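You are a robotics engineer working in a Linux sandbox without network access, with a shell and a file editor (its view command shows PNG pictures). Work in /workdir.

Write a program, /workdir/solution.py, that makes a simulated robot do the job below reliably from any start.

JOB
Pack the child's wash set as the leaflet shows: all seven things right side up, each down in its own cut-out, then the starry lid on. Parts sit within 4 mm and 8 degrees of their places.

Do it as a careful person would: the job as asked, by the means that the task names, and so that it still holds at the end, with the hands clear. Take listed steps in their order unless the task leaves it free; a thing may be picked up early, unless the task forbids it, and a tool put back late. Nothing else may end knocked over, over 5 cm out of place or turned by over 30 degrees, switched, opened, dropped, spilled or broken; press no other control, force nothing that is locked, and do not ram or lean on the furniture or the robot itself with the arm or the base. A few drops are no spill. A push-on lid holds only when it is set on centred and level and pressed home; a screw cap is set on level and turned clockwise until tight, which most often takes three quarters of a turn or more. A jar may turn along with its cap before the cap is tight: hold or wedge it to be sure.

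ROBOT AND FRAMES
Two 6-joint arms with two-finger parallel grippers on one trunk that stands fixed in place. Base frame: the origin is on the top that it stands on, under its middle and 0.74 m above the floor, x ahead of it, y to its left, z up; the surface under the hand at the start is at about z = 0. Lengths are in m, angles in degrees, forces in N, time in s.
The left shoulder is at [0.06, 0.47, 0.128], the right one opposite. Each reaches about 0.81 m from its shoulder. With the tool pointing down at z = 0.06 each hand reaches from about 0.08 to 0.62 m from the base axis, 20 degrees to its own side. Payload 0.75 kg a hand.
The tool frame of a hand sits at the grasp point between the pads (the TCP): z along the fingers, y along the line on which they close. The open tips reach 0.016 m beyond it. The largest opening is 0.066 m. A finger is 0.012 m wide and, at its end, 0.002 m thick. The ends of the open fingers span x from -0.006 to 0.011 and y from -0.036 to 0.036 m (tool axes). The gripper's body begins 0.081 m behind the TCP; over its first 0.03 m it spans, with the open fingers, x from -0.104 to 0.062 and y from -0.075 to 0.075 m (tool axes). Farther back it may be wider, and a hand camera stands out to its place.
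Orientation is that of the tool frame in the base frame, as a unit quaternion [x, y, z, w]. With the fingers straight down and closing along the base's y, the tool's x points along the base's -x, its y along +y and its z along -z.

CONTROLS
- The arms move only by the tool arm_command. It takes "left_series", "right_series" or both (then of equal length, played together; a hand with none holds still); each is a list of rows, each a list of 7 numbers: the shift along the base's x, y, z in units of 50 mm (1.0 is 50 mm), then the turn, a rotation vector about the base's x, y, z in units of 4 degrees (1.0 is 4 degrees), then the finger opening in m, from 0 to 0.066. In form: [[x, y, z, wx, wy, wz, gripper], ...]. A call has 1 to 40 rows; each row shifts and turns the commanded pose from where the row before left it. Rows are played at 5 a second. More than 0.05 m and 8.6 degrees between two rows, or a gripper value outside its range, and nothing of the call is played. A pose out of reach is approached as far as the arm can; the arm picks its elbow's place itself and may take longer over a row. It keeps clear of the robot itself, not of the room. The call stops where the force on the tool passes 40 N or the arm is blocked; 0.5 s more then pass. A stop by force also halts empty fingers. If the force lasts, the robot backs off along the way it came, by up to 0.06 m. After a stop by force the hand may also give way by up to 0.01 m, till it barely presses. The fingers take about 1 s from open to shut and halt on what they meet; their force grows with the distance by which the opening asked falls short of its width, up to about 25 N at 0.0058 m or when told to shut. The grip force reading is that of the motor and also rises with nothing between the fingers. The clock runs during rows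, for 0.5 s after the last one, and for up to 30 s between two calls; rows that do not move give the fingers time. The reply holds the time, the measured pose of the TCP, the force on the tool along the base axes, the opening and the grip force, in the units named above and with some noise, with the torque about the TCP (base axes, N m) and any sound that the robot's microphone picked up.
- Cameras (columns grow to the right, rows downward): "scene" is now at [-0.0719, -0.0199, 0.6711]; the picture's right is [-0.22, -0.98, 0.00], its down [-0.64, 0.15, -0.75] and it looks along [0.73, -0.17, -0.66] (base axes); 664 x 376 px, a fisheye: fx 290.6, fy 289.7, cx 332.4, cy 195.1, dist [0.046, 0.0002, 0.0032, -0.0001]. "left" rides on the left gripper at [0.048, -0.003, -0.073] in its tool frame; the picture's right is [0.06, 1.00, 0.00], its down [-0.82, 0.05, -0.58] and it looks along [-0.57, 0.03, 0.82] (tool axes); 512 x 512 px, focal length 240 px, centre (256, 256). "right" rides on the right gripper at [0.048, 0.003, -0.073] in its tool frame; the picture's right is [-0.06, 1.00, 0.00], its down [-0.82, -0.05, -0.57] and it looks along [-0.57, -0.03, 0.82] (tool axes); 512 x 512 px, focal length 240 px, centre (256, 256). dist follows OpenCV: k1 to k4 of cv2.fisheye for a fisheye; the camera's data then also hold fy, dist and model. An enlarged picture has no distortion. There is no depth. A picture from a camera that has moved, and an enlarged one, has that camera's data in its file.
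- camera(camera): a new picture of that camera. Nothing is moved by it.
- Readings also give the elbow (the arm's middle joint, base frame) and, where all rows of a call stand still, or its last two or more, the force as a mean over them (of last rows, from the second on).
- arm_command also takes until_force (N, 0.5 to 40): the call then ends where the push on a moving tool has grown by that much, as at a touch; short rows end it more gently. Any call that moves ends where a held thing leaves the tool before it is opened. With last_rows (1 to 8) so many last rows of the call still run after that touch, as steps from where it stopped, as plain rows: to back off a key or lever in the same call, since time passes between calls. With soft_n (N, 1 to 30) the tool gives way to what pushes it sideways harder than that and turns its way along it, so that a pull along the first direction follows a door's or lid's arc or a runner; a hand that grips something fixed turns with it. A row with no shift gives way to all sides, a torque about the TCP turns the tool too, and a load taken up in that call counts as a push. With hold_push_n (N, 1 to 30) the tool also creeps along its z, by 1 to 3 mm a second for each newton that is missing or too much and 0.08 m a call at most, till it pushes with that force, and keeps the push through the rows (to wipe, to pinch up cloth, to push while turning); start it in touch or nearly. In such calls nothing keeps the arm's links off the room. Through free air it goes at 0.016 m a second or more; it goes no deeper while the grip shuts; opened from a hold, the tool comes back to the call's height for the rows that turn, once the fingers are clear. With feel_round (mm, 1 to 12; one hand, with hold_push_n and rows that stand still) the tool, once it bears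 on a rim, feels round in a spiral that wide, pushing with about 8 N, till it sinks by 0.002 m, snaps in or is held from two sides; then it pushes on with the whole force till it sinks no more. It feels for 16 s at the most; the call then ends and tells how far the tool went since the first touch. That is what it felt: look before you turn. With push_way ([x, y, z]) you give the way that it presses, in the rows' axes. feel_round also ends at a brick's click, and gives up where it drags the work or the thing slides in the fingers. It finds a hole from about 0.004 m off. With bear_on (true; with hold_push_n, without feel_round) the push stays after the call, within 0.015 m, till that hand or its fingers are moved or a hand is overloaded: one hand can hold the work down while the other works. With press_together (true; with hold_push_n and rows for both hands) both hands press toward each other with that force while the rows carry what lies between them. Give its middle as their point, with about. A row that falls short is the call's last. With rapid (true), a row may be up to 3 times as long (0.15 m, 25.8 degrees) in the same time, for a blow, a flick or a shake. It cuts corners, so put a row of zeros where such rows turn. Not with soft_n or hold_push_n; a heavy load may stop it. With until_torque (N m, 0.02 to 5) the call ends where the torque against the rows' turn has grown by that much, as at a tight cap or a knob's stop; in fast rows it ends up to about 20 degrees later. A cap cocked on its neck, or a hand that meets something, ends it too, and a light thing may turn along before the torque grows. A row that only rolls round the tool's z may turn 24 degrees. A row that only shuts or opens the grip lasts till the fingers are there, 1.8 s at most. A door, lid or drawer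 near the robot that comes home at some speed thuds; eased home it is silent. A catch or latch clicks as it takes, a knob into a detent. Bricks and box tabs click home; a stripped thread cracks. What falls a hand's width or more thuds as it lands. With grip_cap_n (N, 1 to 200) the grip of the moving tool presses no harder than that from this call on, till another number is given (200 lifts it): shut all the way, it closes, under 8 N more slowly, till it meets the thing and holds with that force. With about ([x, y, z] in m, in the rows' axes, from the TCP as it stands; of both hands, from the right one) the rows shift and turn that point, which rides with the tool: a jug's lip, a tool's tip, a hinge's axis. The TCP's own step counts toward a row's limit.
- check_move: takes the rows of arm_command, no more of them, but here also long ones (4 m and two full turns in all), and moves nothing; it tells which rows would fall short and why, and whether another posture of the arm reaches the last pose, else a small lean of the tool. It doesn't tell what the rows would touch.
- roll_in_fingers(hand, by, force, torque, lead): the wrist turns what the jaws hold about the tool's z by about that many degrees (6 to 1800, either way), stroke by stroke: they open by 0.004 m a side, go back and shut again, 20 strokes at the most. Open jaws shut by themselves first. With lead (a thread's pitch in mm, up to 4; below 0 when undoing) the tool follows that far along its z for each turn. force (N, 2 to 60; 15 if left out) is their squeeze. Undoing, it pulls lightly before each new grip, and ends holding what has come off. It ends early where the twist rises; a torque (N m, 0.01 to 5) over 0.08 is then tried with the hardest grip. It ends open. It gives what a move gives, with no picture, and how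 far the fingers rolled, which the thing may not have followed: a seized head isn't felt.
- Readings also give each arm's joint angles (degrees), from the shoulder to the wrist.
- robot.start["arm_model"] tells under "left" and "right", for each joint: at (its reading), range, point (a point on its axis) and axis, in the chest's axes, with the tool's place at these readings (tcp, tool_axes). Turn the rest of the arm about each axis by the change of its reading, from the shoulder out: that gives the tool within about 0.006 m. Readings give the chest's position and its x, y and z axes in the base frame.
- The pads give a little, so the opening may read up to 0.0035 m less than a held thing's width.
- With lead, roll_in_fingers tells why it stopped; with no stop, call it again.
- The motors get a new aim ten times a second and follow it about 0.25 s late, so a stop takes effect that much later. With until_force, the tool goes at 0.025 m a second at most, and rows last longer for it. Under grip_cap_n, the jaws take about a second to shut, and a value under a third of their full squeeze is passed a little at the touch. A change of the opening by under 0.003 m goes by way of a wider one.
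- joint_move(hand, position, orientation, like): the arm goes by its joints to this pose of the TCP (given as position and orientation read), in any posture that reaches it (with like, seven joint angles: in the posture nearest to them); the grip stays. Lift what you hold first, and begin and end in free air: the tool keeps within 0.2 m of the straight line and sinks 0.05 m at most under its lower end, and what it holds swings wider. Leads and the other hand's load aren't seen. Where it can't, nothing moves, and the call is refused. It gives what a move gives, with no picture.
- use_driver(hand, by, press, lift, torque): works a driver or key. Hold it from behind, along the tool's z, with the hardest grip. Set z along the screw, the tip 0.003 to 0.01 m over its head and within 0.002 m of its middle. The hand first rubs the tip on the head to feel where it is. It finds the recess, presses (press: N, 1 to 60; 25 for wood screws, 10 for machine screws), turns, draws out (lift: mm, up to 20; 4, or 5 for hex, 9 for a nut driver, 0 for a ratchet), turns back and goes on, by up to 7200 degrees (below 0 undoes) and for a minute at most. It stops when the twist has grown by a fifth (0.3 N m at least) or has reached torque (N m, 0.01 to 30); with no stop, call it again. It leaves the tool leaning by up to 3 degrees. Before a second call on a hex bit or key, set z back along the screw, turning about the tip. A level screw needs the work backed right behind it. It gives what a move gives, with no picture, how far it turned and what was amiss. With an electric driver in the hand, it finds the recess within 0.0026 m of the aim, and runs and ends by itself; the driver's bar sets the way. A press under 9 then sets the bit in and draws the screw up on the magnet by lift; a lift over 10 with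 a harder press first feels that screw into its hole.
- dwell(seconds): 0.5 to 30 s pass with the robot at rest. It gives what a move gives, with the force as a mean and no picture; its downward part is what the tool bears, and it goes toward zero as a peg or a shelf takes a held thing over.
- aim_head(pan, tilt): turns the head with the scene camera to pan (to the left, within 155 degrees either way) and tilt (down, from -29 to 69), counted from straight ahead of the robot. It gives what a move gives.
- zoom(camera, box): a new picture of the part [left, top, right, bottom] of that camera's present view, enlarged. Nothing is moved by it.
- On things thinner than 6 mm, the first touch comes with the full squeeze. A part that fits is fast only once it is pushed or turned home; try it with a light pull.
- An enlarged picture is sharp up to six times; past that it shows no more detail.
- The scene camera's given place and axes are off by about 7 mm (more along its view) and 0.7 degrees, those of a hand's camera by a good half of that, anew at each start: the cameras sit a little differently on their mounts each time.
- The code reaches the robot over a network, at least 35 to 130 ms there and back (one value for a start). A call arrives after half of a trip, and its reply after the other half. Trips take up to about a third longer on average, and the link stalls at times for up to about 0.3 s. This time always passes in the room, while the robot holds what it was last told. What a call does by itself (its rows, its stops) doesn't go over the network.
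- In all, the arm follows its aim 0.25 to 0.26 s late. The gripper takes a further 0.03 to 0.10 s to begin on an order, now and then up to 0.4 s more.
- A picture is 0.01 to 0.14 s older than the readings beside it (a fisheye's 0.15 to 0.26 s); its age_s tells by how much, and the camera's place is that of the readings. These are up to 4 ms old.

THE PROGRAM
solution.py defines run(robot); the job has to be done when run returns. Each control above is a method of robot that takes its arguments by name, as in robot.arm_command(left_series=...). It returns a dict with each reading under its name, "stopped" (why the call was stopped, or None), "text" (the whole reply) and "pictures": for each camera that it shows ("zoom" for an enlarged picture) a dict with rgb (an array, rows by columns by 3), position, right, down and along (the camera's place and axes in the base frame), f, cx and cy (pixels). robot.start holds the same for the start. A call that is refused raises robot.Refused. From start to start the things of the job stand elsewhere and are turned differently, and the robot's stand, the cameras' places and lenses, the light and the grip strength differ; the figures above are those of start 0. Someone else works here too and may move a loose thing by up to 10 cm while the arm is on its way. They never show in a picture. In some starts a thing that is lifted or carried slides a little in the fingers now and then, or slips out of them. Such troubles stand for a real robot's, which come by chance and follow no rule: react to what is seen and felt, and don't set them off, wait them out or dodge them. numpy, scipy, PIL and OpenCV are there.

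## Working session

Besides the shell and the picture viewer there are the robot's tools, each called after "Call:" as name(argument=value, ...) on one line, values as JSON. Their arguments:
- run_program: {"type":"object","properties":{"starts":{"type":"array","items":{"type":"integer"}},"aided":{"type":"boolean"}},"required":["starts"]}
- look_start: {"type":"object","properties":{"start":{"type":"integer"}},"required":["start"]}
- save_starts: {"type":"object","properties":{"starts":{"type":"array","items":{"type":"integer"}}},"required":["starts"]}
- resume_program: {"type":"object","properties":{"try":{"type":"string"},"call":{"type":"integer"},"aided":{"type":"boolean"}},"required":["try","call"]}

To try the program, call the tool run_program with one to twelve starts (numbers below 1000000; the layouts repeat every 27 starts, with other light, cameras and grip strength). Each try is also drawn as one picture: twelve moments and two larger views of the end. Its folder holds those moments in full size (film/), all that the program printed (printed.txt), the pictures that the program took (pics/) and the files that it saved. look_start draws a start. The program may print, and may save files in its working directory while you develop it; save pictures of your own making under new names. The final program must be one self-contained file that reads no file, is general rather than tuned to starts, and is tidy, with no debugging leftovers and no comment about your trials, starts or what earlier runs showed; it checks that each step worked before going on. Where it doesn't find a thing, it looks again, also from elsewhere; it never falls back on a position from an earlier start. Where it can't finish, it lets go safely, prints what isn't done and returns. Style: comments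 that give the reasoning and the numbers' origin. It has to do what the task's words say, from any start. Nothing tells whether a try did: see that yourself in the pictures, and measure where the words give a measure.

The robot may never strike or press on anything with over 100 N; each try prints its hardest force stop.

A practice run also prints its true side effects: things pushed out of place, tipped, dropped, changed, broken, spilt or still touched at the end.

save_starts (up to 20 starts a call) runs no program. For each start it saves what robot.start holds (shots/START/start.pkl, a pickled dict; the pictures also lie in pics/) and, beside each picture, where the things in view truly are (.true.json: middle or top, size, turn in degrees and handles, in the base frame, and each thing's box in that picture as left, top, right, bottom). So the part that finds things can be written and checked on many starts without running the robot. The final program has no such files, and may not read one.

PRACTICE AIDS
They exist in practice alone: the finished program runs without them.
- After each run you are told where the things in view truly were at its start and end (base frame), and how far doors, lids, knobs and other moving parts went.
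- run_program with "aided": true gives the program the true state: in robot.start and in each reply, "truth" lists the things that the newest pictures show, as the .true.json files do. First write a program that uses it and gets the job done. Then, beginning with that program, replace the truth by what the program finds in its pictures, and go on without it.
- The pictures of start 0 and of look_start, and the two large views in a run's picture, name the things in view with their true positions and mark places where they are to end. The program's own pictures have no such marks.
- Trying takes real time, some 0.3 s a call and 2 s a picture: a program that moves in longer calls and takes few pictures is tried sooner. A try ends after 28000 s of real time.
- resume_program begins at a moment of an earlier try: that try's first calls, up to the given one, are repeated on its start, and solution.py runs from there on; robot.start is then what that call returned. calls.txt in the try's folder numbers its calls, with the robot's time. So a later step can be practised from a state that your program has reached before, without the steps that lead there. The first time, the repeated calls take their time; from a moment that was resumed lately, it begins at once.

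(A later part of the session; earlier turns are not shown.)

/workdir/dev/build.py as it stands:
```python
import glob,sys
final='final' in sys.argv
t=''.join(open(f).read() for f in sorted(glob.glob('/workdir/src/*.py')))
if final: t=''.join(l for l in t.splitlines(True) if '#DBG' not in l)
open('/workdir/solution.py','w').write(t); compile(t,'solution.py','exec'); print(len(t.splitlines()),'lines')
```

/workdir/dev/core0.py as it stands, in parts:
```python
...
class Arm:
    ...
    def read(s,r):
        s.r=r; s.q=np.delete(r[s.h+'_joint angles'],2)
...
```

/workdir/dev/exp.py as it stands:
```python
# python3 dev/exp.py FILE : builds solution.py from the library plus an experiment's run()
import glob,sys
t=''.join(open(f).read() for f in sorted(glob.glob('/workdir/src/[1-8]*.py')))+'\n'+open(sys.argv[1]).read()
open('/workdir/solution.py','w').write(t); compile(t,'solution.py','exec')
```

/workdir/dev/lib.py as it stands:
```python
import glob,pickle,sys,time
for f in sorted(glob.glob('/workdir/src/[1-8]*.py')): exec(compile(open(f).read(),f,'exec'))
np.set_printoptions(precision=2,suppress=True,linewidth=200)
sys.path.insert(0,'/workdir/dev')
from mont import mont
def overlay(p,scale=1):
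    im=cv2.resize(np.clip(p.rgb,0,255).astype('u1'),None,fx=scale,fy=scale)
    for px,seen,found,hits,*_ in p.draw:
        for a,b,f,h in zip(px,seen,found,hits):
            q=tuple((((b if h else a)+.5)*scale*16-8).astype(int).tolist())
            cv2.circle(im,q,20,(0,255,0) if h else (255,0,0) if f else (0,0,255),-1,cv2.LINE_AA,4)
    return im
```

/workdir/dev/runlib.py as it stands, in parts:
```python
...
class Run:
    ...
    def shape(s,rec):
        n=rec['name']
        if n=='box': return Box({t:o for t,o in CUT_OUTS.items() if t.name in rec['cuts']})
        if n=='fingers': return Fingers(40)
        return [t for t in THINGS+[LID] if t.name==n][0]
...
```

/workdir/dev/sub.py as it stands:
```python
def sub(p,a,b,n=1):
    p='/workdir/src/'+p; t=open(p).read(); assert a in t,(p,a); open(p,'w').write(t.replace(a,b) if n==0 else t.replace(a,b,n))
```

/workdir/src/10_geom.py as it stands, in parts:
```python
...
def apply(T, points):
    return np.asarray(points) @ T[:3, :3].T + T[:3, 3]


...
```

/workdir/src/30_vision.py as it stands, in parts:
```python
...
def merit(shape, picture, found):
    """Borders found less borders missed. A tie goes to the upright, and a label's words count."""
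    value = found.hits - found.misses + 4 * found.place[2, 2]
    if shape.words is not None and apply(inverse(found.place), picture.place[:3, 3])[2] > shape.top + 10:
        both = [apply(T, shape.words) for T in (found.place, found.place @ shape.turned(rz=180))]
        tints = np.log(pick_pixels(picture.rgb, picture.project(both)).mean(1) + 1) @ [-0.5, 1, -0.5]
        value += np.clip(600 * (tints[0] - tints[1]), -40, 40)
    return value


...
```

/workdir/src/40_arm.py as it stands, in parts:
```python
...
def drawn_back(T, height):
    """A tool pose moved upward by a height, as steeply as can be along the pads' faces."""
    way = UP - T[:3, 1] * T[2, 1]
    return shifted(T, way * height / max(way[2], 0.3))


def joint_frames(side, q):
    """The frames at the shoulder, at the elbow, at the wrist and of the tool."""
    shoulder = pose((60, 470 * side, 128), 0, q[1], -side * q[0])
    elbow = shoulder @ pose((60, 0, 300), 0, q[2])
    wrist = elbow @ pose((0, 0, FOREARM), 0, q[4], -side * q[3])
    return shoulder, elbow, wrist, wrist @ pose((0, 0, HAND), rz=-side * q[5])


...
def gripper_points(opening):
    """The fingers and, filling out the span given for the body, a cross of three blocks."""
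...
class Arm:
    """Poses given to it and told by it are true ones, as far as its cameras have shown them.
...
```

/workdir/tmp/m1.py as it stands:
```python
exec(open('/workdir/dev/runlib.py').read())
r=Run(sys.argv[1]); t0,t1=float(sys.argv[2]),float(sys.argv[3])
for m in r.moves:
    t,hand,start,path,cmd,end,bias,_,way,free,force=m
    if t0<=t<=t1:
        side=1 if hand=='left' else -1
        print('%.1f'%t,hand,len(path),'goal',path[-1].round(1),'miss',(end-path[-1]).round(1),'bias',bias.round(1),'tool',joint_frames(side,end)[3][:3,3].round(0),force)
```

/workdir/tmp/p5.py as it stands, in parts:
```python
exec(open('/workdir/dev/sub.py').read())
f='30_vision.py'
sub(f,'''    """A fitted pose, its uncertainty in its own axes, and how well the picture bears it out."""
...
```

View /workdir/tmp/a.png

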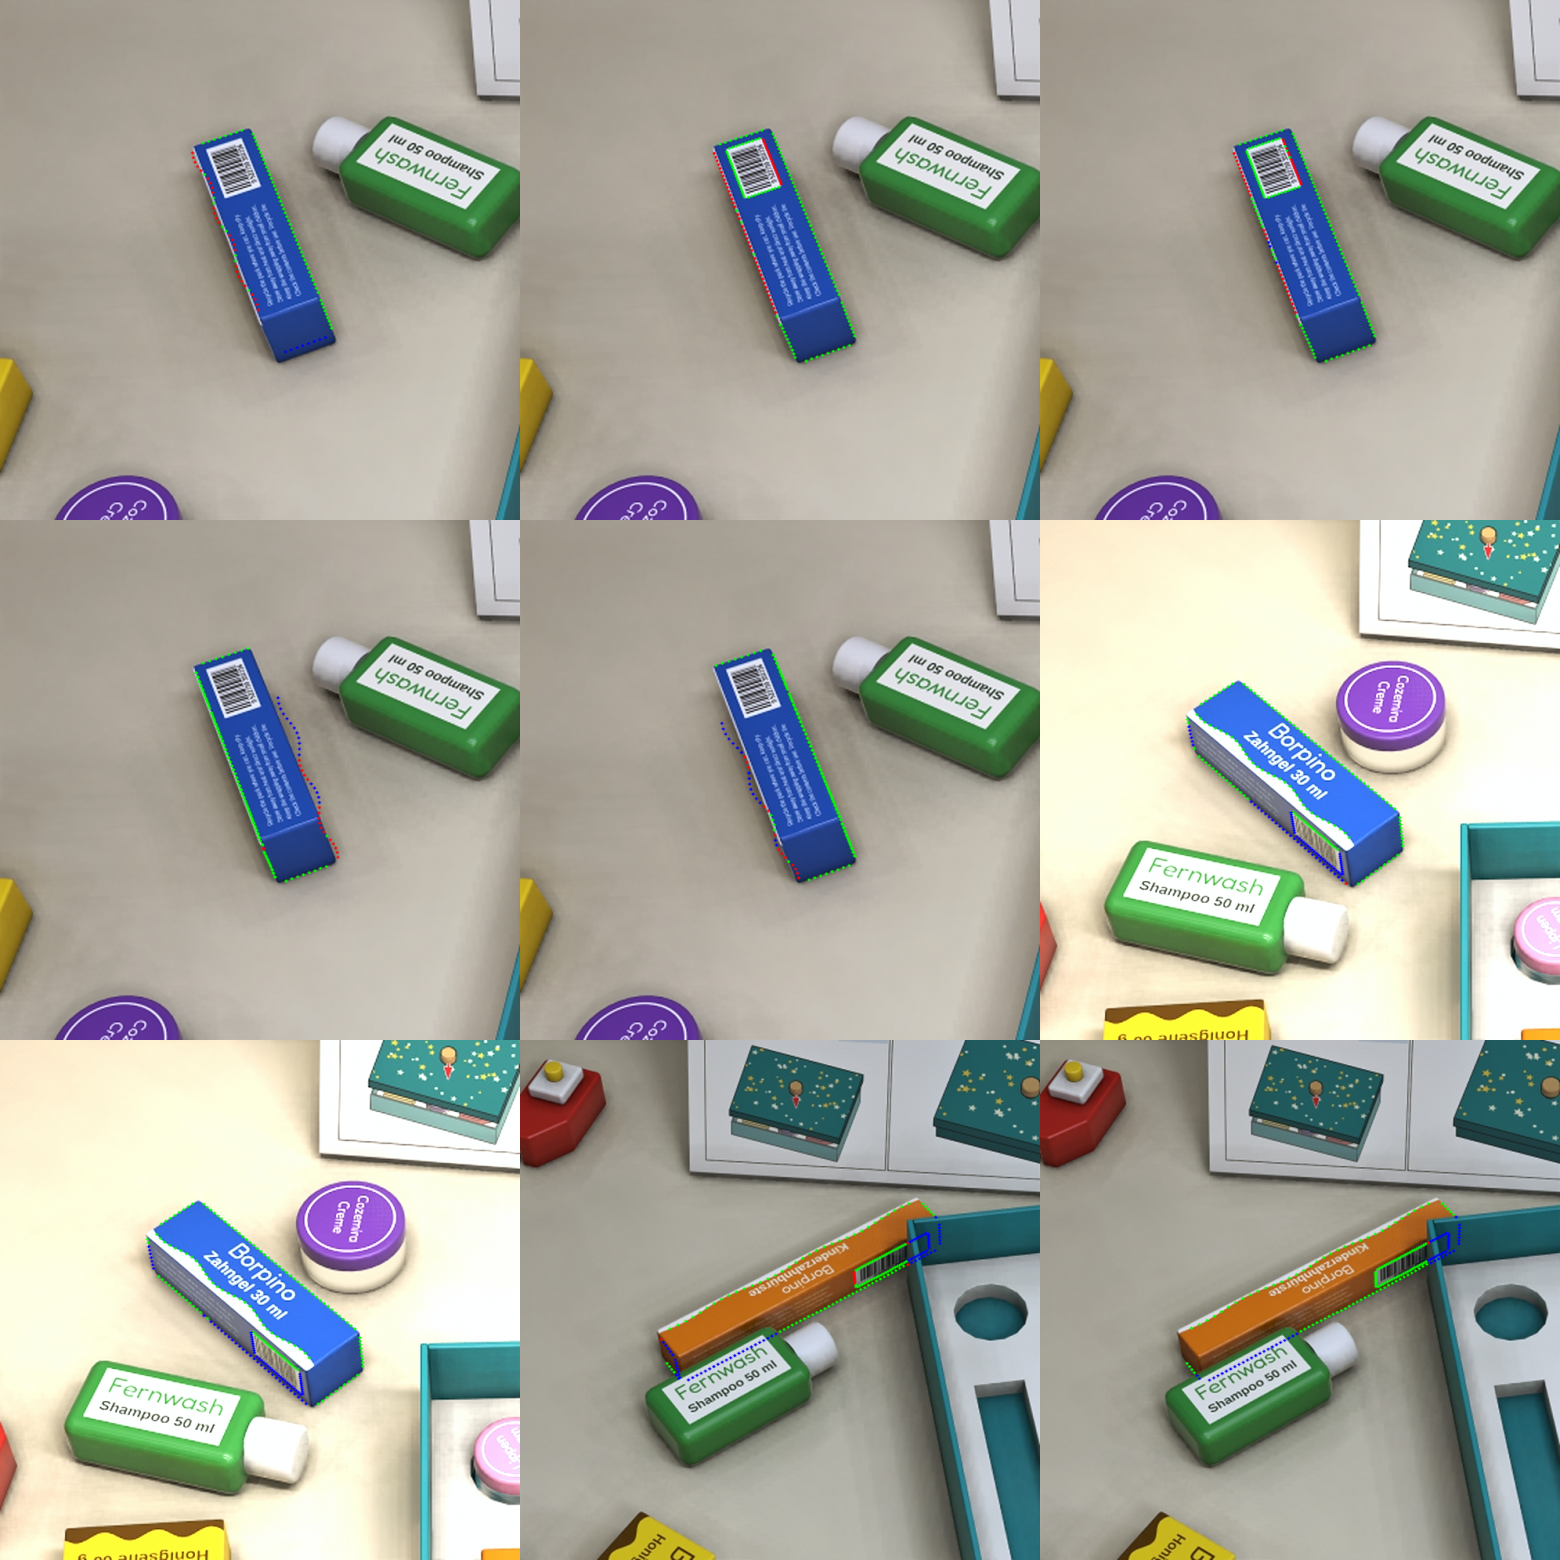

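```bash
cd /workdir && python3 - <<'EOF'
exec(open('/workdir/dev/sub.py').read())
sub('30_vision.py', '''    """Borders found less borders missed. A tie goes to the upright, and a label's words count."""
    value = found.hits - found.misses + 4 * found.place[2, 2]
''', '''    """Borders found less borders missed. A near tie goes to the upright and the low; a label's words count."""
    value = found.hits - found.misses + 4 * found.place[2, 2] - apply(found.place, shape.corners)[:, 2].mean() / 2
''')
EOF
python3 dev/build.py; python3 tmp/d5.py | grep -v -E "tilt   0/  [01] "; sed -i 's/^SEED,NDROP=.*/SEED,NDROP=1,3/' tmp/e5.py; python3 dev/exp.py tmp/e5.py
```

```text
2191 lines
016_start2  tooth gel carton  z 15 tilt  90/ 91 off [ 5. -8.  3.] share 0.83 195 floor 0 18.2s 
016_start3  bath boat         z 41 tilt  43/137 off [  1. -19. -14.] share 0.71 63 floor 15 13.6s BAD
016_start5  lid               z 47 tilt  13/ 13 off [-4.  3.  1.] share 0.96 328 floor 0 6.9s 
016_start8  balm tin          z 11 tilt 180/180 off [ 6. 11.  0.] share 0.64 16 floor 0 1.5s 
023_start0  shampoo           z 13 tilt 180/180 off [-3.  2. -3.] share 0.85 74 floor 0 2.0s 
023_start1  soap carton       z 37 tilt  57/ 56 off [-1. -4. -3.] share 0.96 100 floor 0 16.0s 
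023_start1  lid               z 62 tilt  14/ 14 off [-4. -6. -4.] share 0.94 321 floor 0 5.8s 
023_start10 toothbrush carton z 11 tilt   0/  3 off [-6. -5.  8.] share 0.66 129 floor 0 14.0s 
023_start11 soap carton       z 12 tilt   0/  2 off [-0.  2.  3.] share 0.83 128 floor 0 16.1s 
023_start11 lid               z 63 tilt   9/ 10 off [0. 2. 1.] share 0.89 303 floor 30 5.9s 
023_start4  balm tin          z 21 tilt  90/ 93 off [-1.  0. -1.] share 0.79 19 floor 15 2.0s 
023_start4  soap carton       z 26 tilt  32/ 33 off [-0.  2. -2.] share 0.73 97 floor 0 12.8s 
023_start6  tooth gel carton  z 40 tilt  27/ 27 off [-0.  2. -1.] share 0.82 192 floor 15 14.3s 
023_start6  lid               z 63 tilt   9/  9 off [ 1.  1. -0.] share 0.89 304 floor 30 4.8s 
023_start9 balm tin          z 11 tilt 180 NONE
```

```bash
cd /workdir && sed -i 's/\[:, 2\].mean() \/ 2$/[:, 2].mean() \/ 4/' src/30_vision.py && grep -n "mean() / 4" src/30_vision.py && python3 dev/build.py; python3 tmp/d5.py | grep -v -E "tilt   0/  [01] "; python3 dev/exp.py tmp/e5.py; tail -3 solution.py
```

```text
211:    value = found.hits - found.misses + 4 * found.place[2, 2] - apply(found.place, shape.corners)[:, 2].mean() / 4
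2191 lines
016_start2  tooth gel carton  z 15 tilt  90/ 91 off [ 5. -8.  3.] share 0.83 195 floor 0 10.3s 
016_start3  bath boat         z 41 tilt  43/ 43 off [ -3. -10.   0.] share 0.72 71 floor 15 8.2s 
016_start5  lid               z 47 tilt  13/ 13 off [-4.  3.  1.] share 0.96 328 floor 0 4.0s 
016_start8  balm tin          z 11 tilt 180/174 off [3. 8. 9.] share 0.74 17 floor 0 0.8s 
023_start0  shampoo           z 13 tilt 180/180 off [-3.  2. -3.] share 0.85 74 floor 0 1.3s 
023_start1  soap carton       z 37 tilt  57/ 56 off [-1. -4. -3.] share 0.96 100 floor 0 8.0s 
023_start1  lid               z 62 tilt  14/ 14 off [-4. -6. -4.] share 0.94 321 floor 0 3.5s 
023_start10 toothbrush carton z 11 tilt   0/  3 off [-6. -5.  8.] share 0.66 129 floor 0 7.6s 
023_start11 soap carton       z 12 tilt   0/  2 off [-0.  2.  3.] share 0.83 128 floor 0 8.3s 
023_start11 lid               z 63 tilt   9/ 10 off [0. 2. 1.] share 0.89 303 floor 30 3.5s 
023_start4  balm tin          z 21 tilt  90/ 93 off [-1.  0. -1.] share 0.79 19 floor 15 1.1s 
023_start4  soap carton       z 26 tilt  32/ 33 off [-0.  2. -2.] share 0.73 97 floor 0 8.4s 
023_start6  tooth gel carton  z 40 tilt  27/ 27 off [-0.  2. -1.] share 0.82 192 floor 15 9.9s 
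023_start6  lid               z 63 tilt   9/  9 off [ 1.  1. -0.] share 0.89 304 floor 30 3.6s 
023_start9 balm tin          z 11 tilt 180 NONE
    try: Job(robot).run()
    finally: print('time', CLOCK[0]); dbg_save()
SEED,NDROP=1,3
```

Call:
run_program(starts=[0,1,4,2,3,5,12,13], aided=true)

```text
start 0: the program ran to its end; ended at 707 s after 462 calls; force stops 0; side effects: none; picture: runs/024_start0/film.png
truly, at the start (base frame, m): wash set box middle [0.418, -0.062, 0.024], turned -87.0 degrees; toothbrush carton middle [0.31, 0.415, 0.011], turned 171.0 degrees; balm tin middle [0.121, 0.254, 0.011], turned -151.0 degrees; tooth gel carton middle [0.477, 0.36, 0.013], turned -88.0 degrees; travel shampoo middle [0.421, 0.152, 0.013], turned -6.0 degrees; honey soap carton middle [0.274, 0.238, 0.012], turned 13.0 degrees; cream tin middle [0.325, 0.319, 0.012], turned -117.0 degrees; bath boat middle [0.197, -0.02, 0.02], turned -106.0 degrees; starry lid middle [0.323, -0.375, 0.024], turned -155.0 degrees; wash set leaflet middle [0.646, -0.046, 0.133], turned -89.0 degrees
truly, at the end (base frame, m): wash set box middle [0.427, -0.061, 0.024], turned -87.0 degrees; toothbrush carton middle [0.492, -0.023, 0.015], turned 92.0 degrees; balm tin middle [0.496, -0.152, 0.015], turned -58.0 degrees; tooth gel carton middle [0.438, 0.0, 0.017], turned -87.0 degrees; travel shampoo middle [0.437, -0.124, 0.017], turned -87.0 degrees; honey soap carton middle [0.37, 0.017, 0.016], turned -87.0 degrees; cream tin middle [0.375, -0.061, 0.016], turned -119.0 degrees; starry lid middle [0.428, -0.06, 0.054], turned -87.0 degrees
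DROP shampoo [([0.381, 0.114, 0.02], 90)]
Setback: dropped.
DROP cream tin [([0.354, 0.277, 0.012], 0)]
Setback: dropped.
DROP bath boat [([0.26, -0.059, 0.02], 0)]
Setback: dropped.
The set is packed and the lid is on.
time 707.3

start 1: the program ran to its end; ended at 1279 s after 416 calls; force stops 0; side effects: none; picture: runs/024_start1/film.png
truly, at the start (base frame, m): wash set box middle [0.297, -0.016, 0.024], turned 7.0 degrees; toothbrush carton middle [0.575, 0.303, 0.011], turned -92.0 degrees; balm tin middle [0.176, 0.385, 0.011], turned 147.0 degrees; tooth gel carton middle [0.526, 0.452, 0.013], turned -131.0 degrees; travel shampoo middle [0.392, 0.193, 0.013], turned -98.0 degrees; honey soap carton middle [0.315, 0.195, 0.012], turned 99.0 degrees; cream tin middle [0.505, 0.142, 0.012], turned 179.0 degrees; bath boat middle [0.365, 0.282, 0.02], turned -3.0 degrees; starry lid middle [0.309, -0.361, 0.024], turned -101.0 degrees; wash set leaflet middle [0.656, -0.045, 0.133], turned -91.0 degrees
truly, at the end (base frame, m): wash set box middle [0.298, -0.019, 0.024], turned 7.0 degrees; toothbrush carton middle [0.255, 0.043, 0.015], turned 8.0 degrees; balm tin middle [0.384, 0.056, 0.015], turned 67.0 degrees; tooth gel carton middle [0.236, -0.013, 0.017], turned 7.0 degrees; travel shampoo middle [0.361, -0.006, 0.017], turned 7.0 degrees; honey soap carton middle [0.322, 0.112, 0.032], turned 82.0 degrees; cream tin middle [0.301, -0.071, 0.016], turned 155.0 degrees; bath boat middle [0.381, -0.063, 0.024], turned 7.0 degrees; starry lid middle [0.309, -0.361, 0.024], turned -101.0 degrees
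Setback: I lost sight of the balm tin.
DROP tooth gel carton [([0.455, 0.184, 0.013], 0)]
Setback: dropped.
Setback: I can't make out how the tooth gel carton lies.
Setback: I can't make out how the tooth gel carton lies.
Setback: the fingers closed to 0 mm on the tooth gel carton.
DROP soap carton [([0.322, 0.112, 0.032], 61)]
Setback: dropped.
Setback: the soap carton isn't where it was.
Setback: the soap carton isn't where it was.
Setback: the soap carton isn't where it was.
Setback: the soap carton isn't where it was.
Setback: the soap carton isn't where it was.
Setback: the soap carton isn't where it was.
Setback: the soap carton isn't where it was.
Setback: the soap carton isn't where it was.
Setback: the soap carton isn't where it was.
Setback: the soap carton isn't where it was.
Setback: the soap carton isn't where it was.
Setback: the soap carton isn't where it was.
Setback: the soap carton isn't where it was.
Setback: the soap carton isn't where it was.
Setback: the soap carton isn't where it was.
Not done: soap carton, lid.
time 1279.2

start 4: the program ran to its end; ended at 766 s after 421 calls; force stops 1, the hardest at 46 N; side effects: none; picture: runs/024_start4/film.png
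truly, at the start (base frame, m): wash set box middle [0.38, 0.017, 0.024], turned -9.0 degrees; toothbrush carton middle [0.504, 0.343, 0.011], turned 90.0 degrees; balm tin middle [0.171, 0.043, 0.011], turned 56.0 degrees; tooth gel carton middle [0.407, 0.335, 0.013], turned -159.0 degrees; travel shampoo middle [0.419, 0.212, 0.013], turned 134.0 degrees; honey soap carton middle [0.246, 0.347, 0.012], turned -167.0 degrees; cream tin middle [0.291, 0.192, 0.012], turned 12.0 degrees; bath boat middle [0.357, 0.443, 0.02], turned -51.0 degrees; starry lid middle [0.307, -0.333, 0.024], turned 33.0 degrees; wash set leaflet middle [0.649, 0.052, 0.133], turned -90.0 degrees
truly, at the end (base frame, m): wash set box middle [0.385, 0.003, 0.024], turned -7.0 degrees; toothbrush carton middle [0.362, 0.075, 0.015], turned 173.0 degrees; tooth gel carton middle [0.328, 0.026, 0.017], turned 172.0 degrees; travel shampoo middle [0.45, 0.003, 0.017], turned -7.0 degrees; honey soap carton middle [0.298, -0.037, 0.016], turned -7.0 degrees; bath boat middle [0.454, -0.061, 0.024], turned -8.0 degrees; starry lid middle [0.387, 0.005, 0.054], turned -7.0 degrees
DROP balm tin [([0.305, 0.04, 0.021], 27)]
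Setback: dropped.
DROP soap carton [([0.321, 0.156, 0.026], 30)]
Setback: dropped.
Setback: the left arm was stopped: stopped in row 4 (left hand): the force on the tool passed its limit at 46 N (the readings are from after the stop); the commanded pose is now the measured one.
Setback: the fingers closed to 49 mm on the soap carton.
Setback: no hand can get at the soap carton and its place.
Setback: no hand can get at the soap carton and its place.
Setback: no hand can get at the soap carton and its place.
Setback: no hand can get at the soap carton and its place.
Setback: no hand can get at the soap carton and its place.
DROP cream tin [([0.353, 0.044, 0.041], 12)]
Setback: dropped.
Setback: the right arm was stopped: stopped in row 7 (right hand): the held thing left the tool; the commanded pose is now the measured one.
The set is packed and the lid is on.
time 766.0

start 2: the program ran to its end; ended at 504 s after 311 calls; force stops 0; side effects: none; picture: runs/024_start2/film.png
truly, at the start (base frame, m): wash set box middle [0.366, 0.057, 0.024], turned 90.0 degrees; toothbrush carton middle [0.555, 0.46, 0.011], turned 129.0 degrees; balm tin middle [0.24, 0.262, 0.011], turned 17.0 degrees; tooth gel carton middle [0.377, 0.551, 0.013], turned 116.0 degrees; travel shampoo middle [0.475, 0.274, 0.013], turned 67.0 degrees; honey soap carton middle [0.333, 0.44, 0.012], turned -89.0 degrees; cream tin middle [0.28, 0.343, 0.012], turned 162.0 degrees; bath boat middle [0.197, 0.124, 0.02], turned 73.0 degrees; starry lid middle [0.222, -0.232, 0.024], turned -16.0 degrees; wash set leaflet middle [0.645, 0.057, 0.133], turned -86.0 degrees
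truly, at the end (base frame, m): wash set box middle [0.371, 0.054, 0.024], turned 90.0 degrees; toothbrush carton middle [0.305, 0.02, 0.015], turned -90.0 degrees; balm tin middle [0.309, 0.149, 0.015], turned 17.0 degrees; tooth gel carton middle [0.358, -0.008, 0.017], turned -90.0 degrees; travel shampoo middle [0.364, 0.117, 0.017], turned 90.0 degrees; honey soap carton middle [0.423, -0.028, 0.016], turned 90.0 degrees; cream tin middle [0.423, 0.052, 0.016], turned 161.0 degrees; bath boat middle [0.428, 0.131, 0.024], turned 90.0 degrees; starry lid middle [0.372, 0.055, 0.054], turned 90.0 degrees; centre column middle [0.23, -0.745, 0.052], turned -90.0 degrees
DROP toothbrush carton [([0.313, 0.219, 0.044], 28)]
Setback: dropped.
DROP tooth gel carton [([0.359, 0.014, 0.028], 0)]
Setback: dropped.
DROP shampoo [([0.468, 0.279, 0.013], 0)]
Setback: dropped.
The set is packed and the lid is on.
time 503.9

start 3: the program ran to its end; ended at 489 s after 298 calls; force stops 0; side effects: none; picture: runs/024_start3/film.png
truly, at the start (base frame, m): wash set box middle [0.211, 0.038, 0.024], turned 13.0 degrees; toothbrush carton middle [0.427, 0.299, 0.011], turned -67.0 degrees; balm tin middle [0.447, 0.095, 0.011], turned 115.0 degrees; tooth gel carton middle [0.336, 0.42, 0.013], turned -84.0 degrees; travel shampoo middle [0.331, 0.236, 0.013], turned -94.0 degrees; honey soap carton middle [0.542, 0.364, 0.012], turned 148.0 degrees; cream tin middle [0.067, 0.302, 0.012], turned -123.0 degrees; bath boat middle [0.146, 0.234, 0.02], turned -68.0 degrees; starry lid middle [0.423, -0.307, 0.024], turned 78.0 degrees; wash set leaflet middle [0.595, 0.082, 0.133], turned -89.0 degrees
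truly, at the end (base frame, m): wash set box middle [0.215, 0.03, 0.024], turned 13.0 degrees; toothbrush carton middle [0.167, 0.089, 0.015], turned 13.0 degrees; balm tin middle [0.293, 0.113, 0.015], turned 129.0 degrees; tooth gel carton middle [0.154, 0.03, 0.017], turned 13.0 degrees; travel shampoo middle [0.278, 0.049, 0.017], turned 12.0 degrees; honey soap carton middle [0.146, -0.04, 0.016], turned -167.0 degrees; cream tin middle [0.222, -0.02, 0.016], turned 11.0 degrees; bath boat middle [0.301, -0.005, 0.024], turned 13.0 degrees; starry lid middle [0.216, 0.032, 0.054], turned 13.0 degrees
DROP toothbrush carton [([0.29, 0.139, 0.059], 0)]
Setback: dropped.
DROP shampoo [([0.287, 0.09, 0.044], 20)]
Setback: dropped.
DROP bath boat [([0.201, 0.165, 0.02], 0)]
Setback: dropped.
The set is packed and the lid is on.
time 489.1

start 5: the program ran to its end; ended at 578 s after 321 calls; force stops 0; side effects: none; picture: runs/024_start5/film.png
truly, at the start (base frame, m): wash set box middle [0.371, 0.053, 0.024], turned 180.0 degrees; toothbrush carton middle [0.55, 0.368, 0.011], turned -142.0 degrees; balm tin middle [0.142, 0.086, 0.011], turned 5.0 degrees; tooth gel carton middle [0.359, 0.417, 0.013], turned -56.0 degrees; travel shampoo middle [0.363, 0.277, 0.013], turned -104.0 degrees; honey soap carton middle [0.343, 0.527, 0.012], turned 143.0 degrees; cream tin middle [0.245, 0.228, 0.012], turned -98.0 degrees; bath boat middle [0.253, 0.438, 0.02], turned 71.0 degrees; starry lid middle [0.251, -0.233, 0.024], turned 143.0 degrees; wash set leaflet middle [0.655, 0.055, 0.133], turned -91.0 degrees
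truly, at the end (base frame, m): wash set box middle [0.373, 0.048, 0.024], turned -180.0 degrees; toothbrush carton middle [0.405, -0.019, 0.015], turned -179.0 degrees; balm tin middle [0.278, -0.014, 0.015], turned 125.0 degrees; tooth gel carton middle [0.435, 0.033, 0.017], turned -180.0 degrees; travel shampoo middle [0.308, 0.042, 0.017], turned -180.0 degrees; honey soap carton middle [0.455, 0.101, 0.016], turned -179.0 degrees; cream tin middle [0.377, 0.1, 0.016], turned -127.0 degrees; bath boat middle [0.306, 0.235, 0.017], turned -180.0 degrees; starry lid middle [0.251, -0.233, 0.024], turned 143.0 degrees; centre column middle [0.23, -0.745, 0.052], turned -90.0 degrees
Setback: I lost sight of the tooth gel carton.
DROP shampoo [([0.366, 0.21, 0.013], 0)]
Setback: dropped.
DROP bath boat [([0.299, 0.1, 0.02], 143)]
Setback: dropped.
Setback: no hand can get at the bath boat and its place.
Setback: no hand can get at the bath boat and its place.
Setback: no hand can get at the bath boat and its place.
Setback: no hand can get at the bath boat and its place.
Setback: no hand can get at the bath boat and its place.
Setback: no hand can get at the bath boat and its place.
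Setback: no hand can get at the bath boat and its place.
Setback: no hand can get at the bath boat and its place.
Setback: no hand can get at the bath boat and its place.
Setback: no hand can get at the bath boat and its place.
Setback: no hand can get at the bath boat and its place.
Setback: no hand can get at the bath boat and its place.
Setback: no hand can get at the bath boat and its place.
Not done: bath boat, lid.
time 460.5

start 12: the program ran to its end; ended at 676 s after 414 calls; force stops 7, the hardest at 53 N; side effects: none; picture: runs/024_start12/film.png
truly, at the start (base frame, m): wash set box middle [0.329, -0.028, 0.024], turned -105.0 degrees; toothbrush carton middle [0.526, -0.022, 0.011], turned -86.0 degrees; balm tin middle [0.433, 0.418, 0.011], turned -67.0 degrees; tooth gel carton middle [0.547, 0.378, 0.013], turned 68.0 degrees; travel shampoo middle [0.454, 0.315, 0.013], turned 87.0 degrees; honey soap carton middle [0.34, 0.309, 0.012], turned -83.0 degrees; cream tin middle [0.492, 0.204, 0.012], turned -49.0 degrees; bath boat middle [0.131, 0.223, 0.02], turned 80.0 degrees; starry lid middle [0.36, -0.389, 0.024], turned -56.0 degrees; wash set leaflet middle [0.66, -0.011, 0.133], turned -91.0 degrees
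truly, at the end (base frame, m): wash set box middle [0.334, -0.029, 0.024], turned -105.0 degrees; toothbrush carton middle [0.408, -0.013, 0.015], turned 75.0 degrees; balm tin middle [0.371, -0.137, 0.015], turned 11.0 degrees; travel shampoo middle [0.323, -0.091, 0.017], turned -105.0 degrees; cream tin middle [0.285, -0.014, 0.016], turned 12.0 degrees; bath boat middle [0.262, -0.088, 0.024], turned -105.0 degrees; starry lid middle [0.336, -0.028, 0.054], turned -105.0 degrees
Setback: I lost sight of the toothbrush carton.
DROP toothbrush carton [([0.451, -0.063, 0.011], 90)]
Setback: dropped.
Setback: the right arm was stopped: stopped in row 3 (right hand): the force on the tool passed its limit at 45 N (the readings are from after the stop); the commanded pose is now the measured one.
Setback: the right arm was stopped: stopped in row 3 (right hand): the force on the tool passed its limit at 45 N (the readings are from after the stop); the commanded pose is now the measured one.
Setback: the right arm was stopped: stopped in row 3 (right hand): the force on the tool passed its limit at 53 N (the readings are from after the stop); the commanded pose is now the measured one.
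Setback: the right arm was stopped: stopped in row 3 (right hand): the force on the tool passed its limit at 44 N (the readings are from after the stop); the commanded pose is now the measured one.
Setback: the right arm was stopped: stopped in row 3 (right hand): the force on the tool passed its limit at 42 N (the readings are from after the stop); the commanded pose is now the measured one.
Setback: the right arm was stopped: stopped in row 3 (right hand): the force on the tool passed its limit at 50 N (the readings are from after the stop); the commanded pose is now the measured one.
Setback: the right arm was stopped: stopped in row 3 (right hand): the force on the tool passed its limit at 46 N (the readings are from after the stop); the commanded pose is now the measured one.
DROP shampoo [([0.387, 0.032, 0.041], 17)]
Setback: dropped.
DROP cream tin [([0.433, 0.117, 0.012], 0)]
Setback: dropped.
The set is packed and the lid is on.
time 676.0

start 13: the program ran to its end; ended at 935 s after 646 calls; force stops 0; side effects: none; picture: runs/024_start13/film.png
truly, at the start (base frame, m): wash set box middle [0.242, 0.054, 0.024], turned 86.0 degrees; toothbrush carton middle [0.635, 0.29, 0.011], turned 70.0 degrees; balm tin middle [0.483, 0.136, 0.011], turned -43.0 degrees; tooth gel carton middle [0.444, 0.237, 0.013], turned -93.0 degrees; travel shampoo middle [0.444, 0.459, 0.013], turned -1.0 degrees; honey soap carton middle [0.427, 0.056, 0.012], turned 50.0 degrees; cream tin middle [0.309, 0.34, 0.012], turned -61.0 degrees; bath boat middle [0.484, -0.083, 0.02], turned -35.0 degrees; starry lid middle [0.354, -0.361, 0.024], turned 76.0 degrees; centre column middle [0.23, -0.845, 0.052], turned -90.0 degrees; carousel leaflet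 middle [0.459, -0.935, 0.133], turned -90.0 degrees
truly, at the end (base frame, m): wash set box middle [0.242, 0.052, 0.024], turned 85.0 degrees; toothbrush carton middle [0.173, 0.024, 0.015], turned -96.0 degrees; balm tin middle [0.188, 0.152, 0.015], turned 39.0 degrees; tooth gel carton middle [0.224, -0.008, 0.017], turned 84.0 degrees; travel shampoo middle [0.241, 0.115, 0.017], turned 85.0 degrees; honey soap carton middle [0.217, -0.167, 0.022], turned 61.0 degrees; cream tin middle [0.294, 0.045, 0.016], turned -55.0 degrees; bath boat middle [0.305, 0.125, 0.024], turned 85.0 degrees; starry lid middle [0.354, -0.361, 0.024], turned 76.0 degrees
DROP tooth gel carton [([0.394, 0.159, 0.013], 0)]
Setback: dropped.
DROP soap carton [([0.311, -0.007, 0.037], 90)]
Setback: dropped.
Not done: soap carton, lid.
time 935.4
```

```bash
cd /workdir && python3 dev/build.py; echo ---12; grep -v -E "settle|search|travel|lined" runs/024_start12/log.txt | sed -n 10,62p | cut -c1-170; echo ---13; grep -E "MOVE|DROP|search soap|sight|gripped" runs/024_start13/log.txt | awk '$1>400' | cut -c1-170 | head -40
```

```text
2191 lines
---12
  40.5 MOVE toothbrush carton right 2.44 False lean 25.23 opening 43 goal [140.0 80.0 0.0 -0.0 -0.0 -90.0]
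  61.2 sight toothbrush carton 0.73 0.82 81 [-2.8 -4.3 -2.5 -0.4 0.4 0.5]
  63.4 track toothbrush carton 0.01 1 [0.0 1.2 0.1 -0.1 -0.0 0.2]
  63.4 SETBACK I lost sight of the toothbrush carton
  70.2 MOVE toothbrush carton right 2.75 True lean 7.79 opening 40 goal [405.6 -22.2 5.0 -0.0 -0.0 -104.7]
  87.7 sight toothbrush carton 0.81 0.78 84 [-0.9 -4.1 -0.2 -0.3 0.4 0.2]
  91.2 track toothbrush carton 0.90 97 [-0.1 0.1 -0.4 -0.3 0.2 0.4]
  95.1 track toothbrush carton 0.98 106 [-0.0 -0.1 0.2 -0.4 0.1 0.1]
 100.3 gripped toothbrush carton 20.40 [0.3 0.1 0.6 -0.4 -0.0 -0.0]
 102.2 held toothbrush carton 1.00 96 [0.5 -0.2 -1.2 -0.4 0.6 0.5] 20.40
 105.7 DROP toothbrush carton [([0.451, -0.063, 0.011], 90)]
 105.7 SETBACK dropped
 112.8 MOVE toothbrush carton right 11.64 False lean 15.00 opening 30 goal [130.5 -205.5 11.0 52.4 90.7 90.7]
 143.4 sight toothbrush carton 0.84 1.00 227 [0.9 -1.0 5.5 0.7 0.9 -0.6]
 145.6 track toothbrush carton 1.00 108 [-0.3 -0.2 0.1 -0.3 0.3 -0.1]
 148.1 track toothbrush carton 1.00 90 [0.4 -1.1 0.1 -0.2 0.0 0.0]
 152.9 gripped toothbrush carton 20.10 [-0.0 -1.3 0.5 0.4 0.1 -0.3]
 154.9 held toothbrush carton 0.90 71 [1.5 -1.2 -0.0 -0.2 0.4 -0.4] 20.10
 162.8 held toothbrush carton 0.88 71 [0.3 -0.7 -0.1 -0.2 0.3 0.3] 20.10
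 166.1   down 8 -0.33
 167.5   down 2 1.37
 168.8   down -4 6.81
 176.8 MOVE toothbrush carton right 8.60 False lean 0.54 opening 40 goal [133.8 -160.0 6.3 -26.7 26.6 -87.1]
 210.2 sight toothbrush carton 0.83 0.98 273 [-2.6 -2.0 1.7 1.4 -2.9 -179.0]
 210.2 MOVE toothbrush carton right 8.55 False lean 2.41 opening 40 goal [133.8 -159.9 6.8 27.0 26.2 87.1]
 215.2 sight toothbrush carton 0.90 0.88 183 [0.2 0.6 -0.7 1.0 0.1 -0.0]
 219.6 track toothbrush carton 0.92 164 [-0.3 -0.4 -0.8 0.7 0.2 0.1]
 221.0 track toothbrush carton 0.91 158 [0.2 0.2 -0.4 0.5 0.2 0.1]
 222.5 gripped toothbrush carton 20.50 [0.1 0.7 -0.7 0.4 0.2 -0.1]
 224.5 held toothbrush carton 0.90 139 [0.3 -1.4 -0.5 0.3 0.0 0.0] 20.40
 228.0 held toothbrush carton 0.95 146 [-0.2 0.8 -0.3 -0.2 -0.1 0.7] 20.40
 231.2   down 8.00 0.20
 232.6   down 2.00 4.12
 235.5 SETBACK the right arm was stopped: stopped in row 3 (right hand): the force on the tool passed its limit at 45 N (the readings are from after the stop); the comman
 239.1 SETBACK the right arm was stopped: stopped in row 3 (right hand): the force on the tool passed its limit at 45 N (the readings are from after the stop); the comman
 242.2 SETBACK the right arm was stopped: stopped in row 3 (right hand): the force on the tool passed its limit at 53 N (the readings are from after the stop); the comman
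 245.8 SETBACK the right arm was stopped: stopped in row 3 (right hand): the force on the tool passed its limit at 44 N (the readings are from after the stop); the comman
 248.9 SETBACK the right arm was stopped: stopped in row 3 (right hand): the force on the tool passed its limit at 42 N (the readings are from after the stop); the comman
 251.5 SETBACK the right arm was stopped: stopped in row 3 (right hand): the force on the tool passed its limit at 50 N (the readings are from after the stop); the comman
 254.1 SETBACK the right arm was stopped: stopped in row 3 (right hand): the force on the tool passed its limit at 46 N (the readings are from after the stop); the comman
 261.6 MOVE balm tin left 2.32 True lean 30.01 opening 52 goal [369.5 -144.0 5.0 0.0 0.0 -44.7]
 277.1 sight balm tin 0.85 0.94 34 [18.4 14.9 5.8 0.7 -1.7 -0.8]
 277.1 MOVE balm tin left 2.31 True lean 28.34 opening 52 goal [369.5 -144.0 5.0 0.0 0.0 75.3]
 282.9 sight balm tin 0.73 1.00 36 [2.8 -9.3 -9.8 0.5 -1.9 0.1]
 284.8 track balm tin 0.97 35 [-3.9 -0.7 0.2 0.5 -1.2 -0.0]
 286.3 track balm tin 0.94 34 [-1.2 0.3 0.8 0.3 -0.2 0.0]
 289.0 gripped balm tin 32.30 [-0.8 0.0 1.1 0.4 0.1 -0.0]
 290.9 held balm tin 1.00 24 [0.4 0.5 -0.1 0.3 0.0 -0.0] 32.30
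 297.2 held balm tin 1.00 21 [0.2 0.5 0.1 0.3 0.1 0.0] 32.30
 297.2 box sight 0.00 0.98 119 [-2.5 1.1 4.6 0.0 0.2 0.3]
 299.0 held balm tin 1.00 21 [-0.2 0.0 0.0 0.0 0.4 0.0] 32.30
 299.0 box 0.92 104 [0.3 -0.8 0.1 0.0 0.1 0.3]
 301.1 held balm tin 1.00 21 [-0.2 0.0 -0.0 0.2 0.2 0.0] 32.30
---13
 403.2 search soap carton 0.82 0.98 161 [216.4 -158.1 22.6] 59.92 tilt 89.65
 403.2 MOVE soap carton right 8.55 False lean 0.35 opening 42 goal [230.4 -166.0 22.0 -80.9 -46.7 46.7]
 412.5 sight soap carton 0.91 0.94 135 [0.4 -0.7 -3.8 -1.1 -0.0 0.3]
 418.4 gripped soap carton 23.10 [0.4 -0.1 -0.1 0.0 0.2 -0.0]
 436.5 search soap carton 0.79 0.98 161 [217.2 -156.1 22.9] 59.86 tilt 89.67
 436.5 MOVE soap carton right 8.55 False lean 0.33 opening 42 goal [230.4 -166.0 22.0 -80.9 -46.7 46.7]
 445.6 sight soap carton 0.88 0.94 136 [0.4 -0.3 -4.0 -1.2 0.0 0.3]
 454.3 gripped soap carton 23.10 [-1.3 0.2 0.5 0.1 0.2 -0.0]
 472.4 search soap carton 0.82 0.96 158 [217.0 -157.7 22.6] 60.05 tilt 89.70
 472.4 MOVE soap carton right 8.55 False lean 0.30 opening 42 goal [230.4 -166.0 22.0 -80.9 -46.7 46.7]
 480.7 sight soap carton 0.89 0.91 152 [0.3 -0.7 -3.1 1.0 -0.0 0.1]
 489.2 gripped soap carton 23.10 [-0.7 -0.2 0.3 -0.3 0.5 0.1]
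 507.2 search soap carton 0.82 0.96 158 [217.2 -157.1 22.5] 59.65 tilt 89.68
 507.2 MOVE soap carton right 8.55 False lean 0.32 opening 42 goal [230.4 -166.0 22.0 -80.9 -46.7 46.7]
 514.4 sight soap carton 0.90 0.89 149 [0.3 -0.7 -2.9 1.3 -0.1 -0.0]
 521.5 gripped soap carton 23.00 [-1.2 0.1 0.2 -0.1 0.2 0.1]
 539.6 search soap carton 0.82 0.95 155 [217.5 -157.0 22.6] 59.92 tilt 89.64
 539.6 MOVE cream tin left 0.07 True lean 0.04 opening 66 goal [298.2 54.5 5.0 0.0 0.0 8.8]
 545.5 sight cream tin 0.85 0.83 30 [-1.2 6.3 -0.7 0.1 0.1 3.2]
 558.9 gripped cream tin 46.00 [0.9 -1.3 -0.5 0.1 0.0 0.3]
 564.7 box sight 0.00 0.96 169 [2.9 -1.9 -1.4 -0.2 -0.4 -0.3]
 574.9 box sight 0.00 0.96 168 [-1.0 0.4 0.0 0.0 0.1 -0.0]
 579.2 search soap carton 0.63 0.96 158 [217.5 -157.0 22.7] 59.90 tilt 89.61
 579.2 MOVE bath boat right 2.10 True lean 23.94 opening 54 goal [309.5 132.4 5.0 0.0 0.0 83.6]
 586.0 sight bath boat 0.89 0.98 101 [1.0 4.1 2.1 0.6 0.2 -0.2]
 593.1 gripped bath boat 35.00 [1.2 -0.3 1.0 0.3 -0.3 0.1]
 600.2 box sight 0.00 0.97 89 [-0.3 2.8 0.9 -0.4 -0.3 0.1]
 633.0 box sight 0.00 1.00 84 [0.2 1.2 -0.1 0.2 -0.3 0.2]
 639.5 search soap carton 0.82 0.95 156 [217.5 -157.0 22.6] 59.90 tilt 89.63
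 639.5 MOVE soap carton right 8.55 False lean 0.37 opening 42 goal [230.4 -166.0 22.0 -80.9 -46.7 46.7]
 651.9 sight soap carton 0.90 0.90 150 [0.1 -0.7 -2.9 1.0 0.1 0.1]
 660.2 gripped soap carton 22.90 [-0.6 0.3 0.9 -0.1 0.5 0.5]
 676.4 search soap carton 0.82 0.97 159 [216.8 -157.2 22.6] 60.19 tilt 89.65
 676.4 MOVE soap carton right 8.55 False lean 0.35 opening 42 goal [230.4 -166.0 22.0 -80.9 -46.7 46.7]
 689.0 sight soap carton 0.90 0.90 150 [0.2 -0.7 -3.0 1.1 -0.0 0.2]
 695.0 gripped soap carton 23.00 [-1.5 -0.5 -0.1 -0.2 0.3 0.1]
 711.8 search soap carton 0.78 0.96 158 [217.0 -157.0 22.7] 59.69 tilt 89.61
 711.8 MOVE soap carton right 8.55 False lean 0.39 opening 42 goal [230.4 -166.0 22.0 -80.9 -46.7 46.7]
 724.6 sight soap carton 0.89 0.93 134 [0.6 -0.5 -3.9 -1.3 -0.0 0.2]
 731.3 gripped soap carton 23.00 [-0.4 -0.2 0.2 0.2 0.3 -0.1]
```

```bash
cd /workdir && python3 tmp/m1.py 024_start12 222 266 | cut -c1-220; awk '$2>230 && $2<262' runs/024_start12/calls.txt | tr '\n' ';'; grep -E "^ *2(3[0-9]|4[0-9]|5[0-9])\." runs/024_start12/log.txt | cut -c1-110; ls runs/024_start12/film
```

```text
224.5 right 5 goal [ 73.4  -4.  121.    1.   68.  -49.4] miss [-0.1 -0.1  0.1 -0.   0.  -0.2] bias [-0.1 -0.1 -0.1 -0.1  0.2 -0.1] tool [ 140. -193.   97.] [0.6, 0.0, -5.7]
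228.0 right 12 goal [108.2  11.9 122.4 -54.5  79.4  43.3] miss [ 0.  -0.  -0.   0.3  0.   0.1] bias [-0.1 -0.1 -0.1 -0.1  0.2 -0.1] tool [ 124. -153.   92.] [3.1, -6.0, 1.6]
229.8 right 4 goal [107.8  20.  123.5 -55.8  74.1  50.6] miss [-0.1  0.1  0.2 -0.  -0.4  0.2] bias [-0.1 -0.1 -0.  -0.2  0.2 -0.2] tool [ 125. -152.   38.] [-1.2, -0.1, 3.7]
231.2 right 2 goal [107.7  21.1 123.3 -55.8  73.7  50.9] miss [-0.  -0.1 -0.1  0.2 -0.1  0. ] bias [-0.  -0.1 -0.1 -0.2  0.4 -0.2] tool [ 124. -151.   34.] [1.9, -5.2, 2.0]
232.6 right 2 goal [107.6  22.5 122.8 -55.6  73.6  50.5] miss [-0.  -0.4 -0.3 -0.2  0.4  0.3] bias [-0.  -0.1 -0.1 -0.2  0.4 -0.2] tool [ 125. -149.   32.] [-0.2, -8.1, 9.7]
234.5 right 6 goal [118.6  18.6 114.8 -47.   87.1  46.1] miss [-11.1   3.7   7.6  -9.1 -12.6   4.2] bias [-0.  -0.1 -0.1 -0.2  0.4 -0.2] tool [ 126. -149.   33.] [0.4, -5.9, 4.7]
238.1 right 5 goal [116.9  19.  116.6 -49.3  84.3  47.1] miss [ -9.5   3.2   5.9  -8.  -10.    3.9] bias [0. 0. 0. 0. 0. 0.] tool [ 128. -146.   34.] [1.1, -3.0, -0.2]
241.2 right 5 goal [116.9  19.2 117.4 -51.5  82.9  48.5] miss [-9.5  3.1  6.1 -8.5 -9.9  4.3] bias [0. 0. 0. 0. 0. 0.] tool [ 131. -142.   33.] [2.3, -1.4, 0.0]
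244.8 right 5 goal [116.4  19.  119.1 -54.8  80.6  49.7] miss [-9.2  3.   5.5 -8.2 -9.2  4.6] bias [0. 0. 0. 0. 0. 0.] tool [ 134. -137.   33.] [0.3, 0.0, -0.3]
247.9 right 5 goal [116.1  18.5 120.4 -57.3  78.6  50.5] miss [-9.1  3.   5.2 -8.5 -8.9  4.7] bias [0. 0. 0. 0. 0. 0.] tool [ 135. -131.   33.] [0.5, 0.7, -2.4]
250.5 right 5 goal [116.2  18.1 121.1 -58.8  77.3  51.1] miss [-9.4  3.2  5.2 -9.1 -8.8  5.2] bias [0. 0. 0. 0. 0. 0.] tool [ 136. -127.   33.] [0.8, -0.1, -1.6]
253.1 right 5 goal [116.1  17.5 122.1 -61.1  75.2  51.6] miss [-9.5  3.4  4.9 -9.5 -8.5  5.6] bias [0. 0. 0. 0. 0. 0.] tool [ 136. -121.   33.] [0.0, 0.4, 1.7]
256.8 right 5 goal [116.2  17.  123.3 -63.4  73.4  52.1] miss [ 0.2  0.2 -0.3  0.3  0.2  0.1] bias [0. 0. 0. 0. 0. 0.] tool [  76. -119.   68.] [1.2, -1.0, -6.1]
261.6 right 19 goal [ 15.2 -20.1  97.   -2.9 102.5  12.4] miss [ 0.6 -0.2  0.  -0.1  0.1  0.3] bias [0. 0. 0. 0. 0. 0.] tool [ 300. -413.  300.] [-1.4, 1.1, -4.4]
104 231.2 s arm_command;105 232.6 s arm_command;106 233.7 s arm_command;107 234.5 s arm_command;108 235.5 s arm_command;109 236.8 s joint_move;110 238.1 s arm_command;111 239.1 s arm_command;112 240.4 s joint_move;113 241.2 s arm_command;114 242.2 s arm_command;115 243.5 s joint_move;116 244.8 s arm_command;117 245.8 s arm_command;118 246.6 s joint_move;119 247.9 s arm_command;120 248.9 s arm_command;121 249.7 s joint_move;122 250.5 s arm_command;123 251.5 s arm_command;124 252.3 s joint_move;125 253.1 s arm_command;126 254.1 s arm_command;127 254.9 s joint_move;128 256.8 s arm_command;129 261.6 s arm_command;130 261.7 s zoom;131 261.8 s zoom; 231.2   down 8.00 0.20
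 232.6   down 2.00 4.12
 235.5 SETBACK the right arm was stopped: stopped in row 3 (right hand): the force on the tool passed its limi
 239.1 SETBACK the right arm was stopped: stopped in row 3 (right hand): the force on the tool passed its limi
 242.2 SETBACK the right arm was stopped: stopped in row 3 (right hand): the force on the tool passed its limi
 245.8 SETBACK the right arm was stopped: stopped in row 3 (right hand): the force on the tool passed its limi
 248.9 SETBACK the right arm was stopped: stopped in row 3 (right hand): the force on the tool passed its limi
 251.5 SETBACK the right arm was stopped: stopped in row 3 (right hand): the force on the tool passed its limi
 254.1 SETBACK the right arm was stopped: stopped in row 3 (right hand): the force on the tool passed its limi
 256.8 travel right [300.0 -420.0 300.0] gap -1.20 of -1.33 rows 19
00_0s.png
01_29s.png
02_70s.png
03_106s.png
04_143s.png
05_188s.png
06_248s.png
07_318s.png
08_384s.png
09_488s.png
10_572s.png
11_676s.png
```

View /workdir/runs/024_start12/film/06_248s.png

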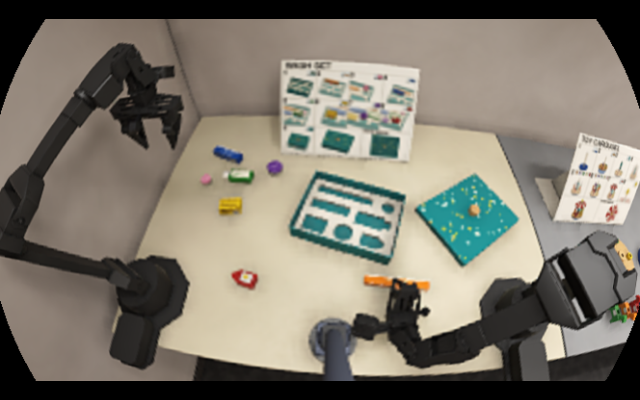

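```bash
cd /workdir && python3 - <<'EOF'
exec(open('/workdir/dev/runlib.py').read())
for q in ([107.6,22.1,122.5,-55.8,74,50.8],[118.6,18.6,114.8,-47,87.1,46.1],[116.2,17,123.3,-63.4,73.4,52.1]):
    s,e,w,t=joint_frames(-1,q); print('elbow',e[:3,3].round(),'wrist',w[:3,3].round(),'tool',t[:3,3].round(),'z',t[:3,2].round(2),'y',t[:3,1].round(2))
    g=apply(t,gripper_points(32)); print('  gripper min z',g[:,2].min(),'min dist to pole',np.linalg.norm(g[:,:2],axis=1).min())
EOF
```

```text
elbow [   9. -309.  383.] wrist [ -43. -144.  139.] tool [ 125. -149.   31.] z [ 0.84 -0.03 -0.54] y [-0.54 -0.06 -0.84]
  gripper min z 7.823513823119399 min dist to pole 43.53706661334249
elbow [ -13. -336.  393.] wrist [-117. -145.  187.] tool [  52. -150.   81.] z [ 0.85 -0.03 -0.53] y [-0.53 -0.07 -0.84]
  gripper min z 57.6763202723114 min dist to pole 44.85948247967117
elbow [  -4. -340.  397.] wrist [ -89. -168.  167.] tool [  78. -119.   68.] z [ 0.83  0.25 -0.49] y [-0.49 -0.09 -0.87]
  gripper min z 41.39644989873377 min dist to pole 41.22358112035484
```

```bash
cd /workdir && cat > tmp/e6.py <<'EOF'
def run(robot):
    print(robot.start['text'][:600])
    arm=Arm(robot,'right'); arm.asked=32.4
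    T=arm.read
    way=(drawn_back(T,50)-T)[:3,3]
    rows=[[*(way/6/50),0,0,0,0.0324]]*6
    print(robot.check_move(right_series=rows))
    r=robot.arm_command(right_series=rows); print(r['stopped']); print(r['text'][:1200]); print(list(r))
    r=robot.arm_command(right_series=[[0,0,0,0,0,0,0.0324]]*3); print(r['text'][:500])
    r=robot.arm_command(right_series=[[0,0,0.2,0,0,0,0.0324]]*3); print(r['text'][:500])
EOF
python3 dev/exp.py tmp/e6.py
```

```text
(no output)
```

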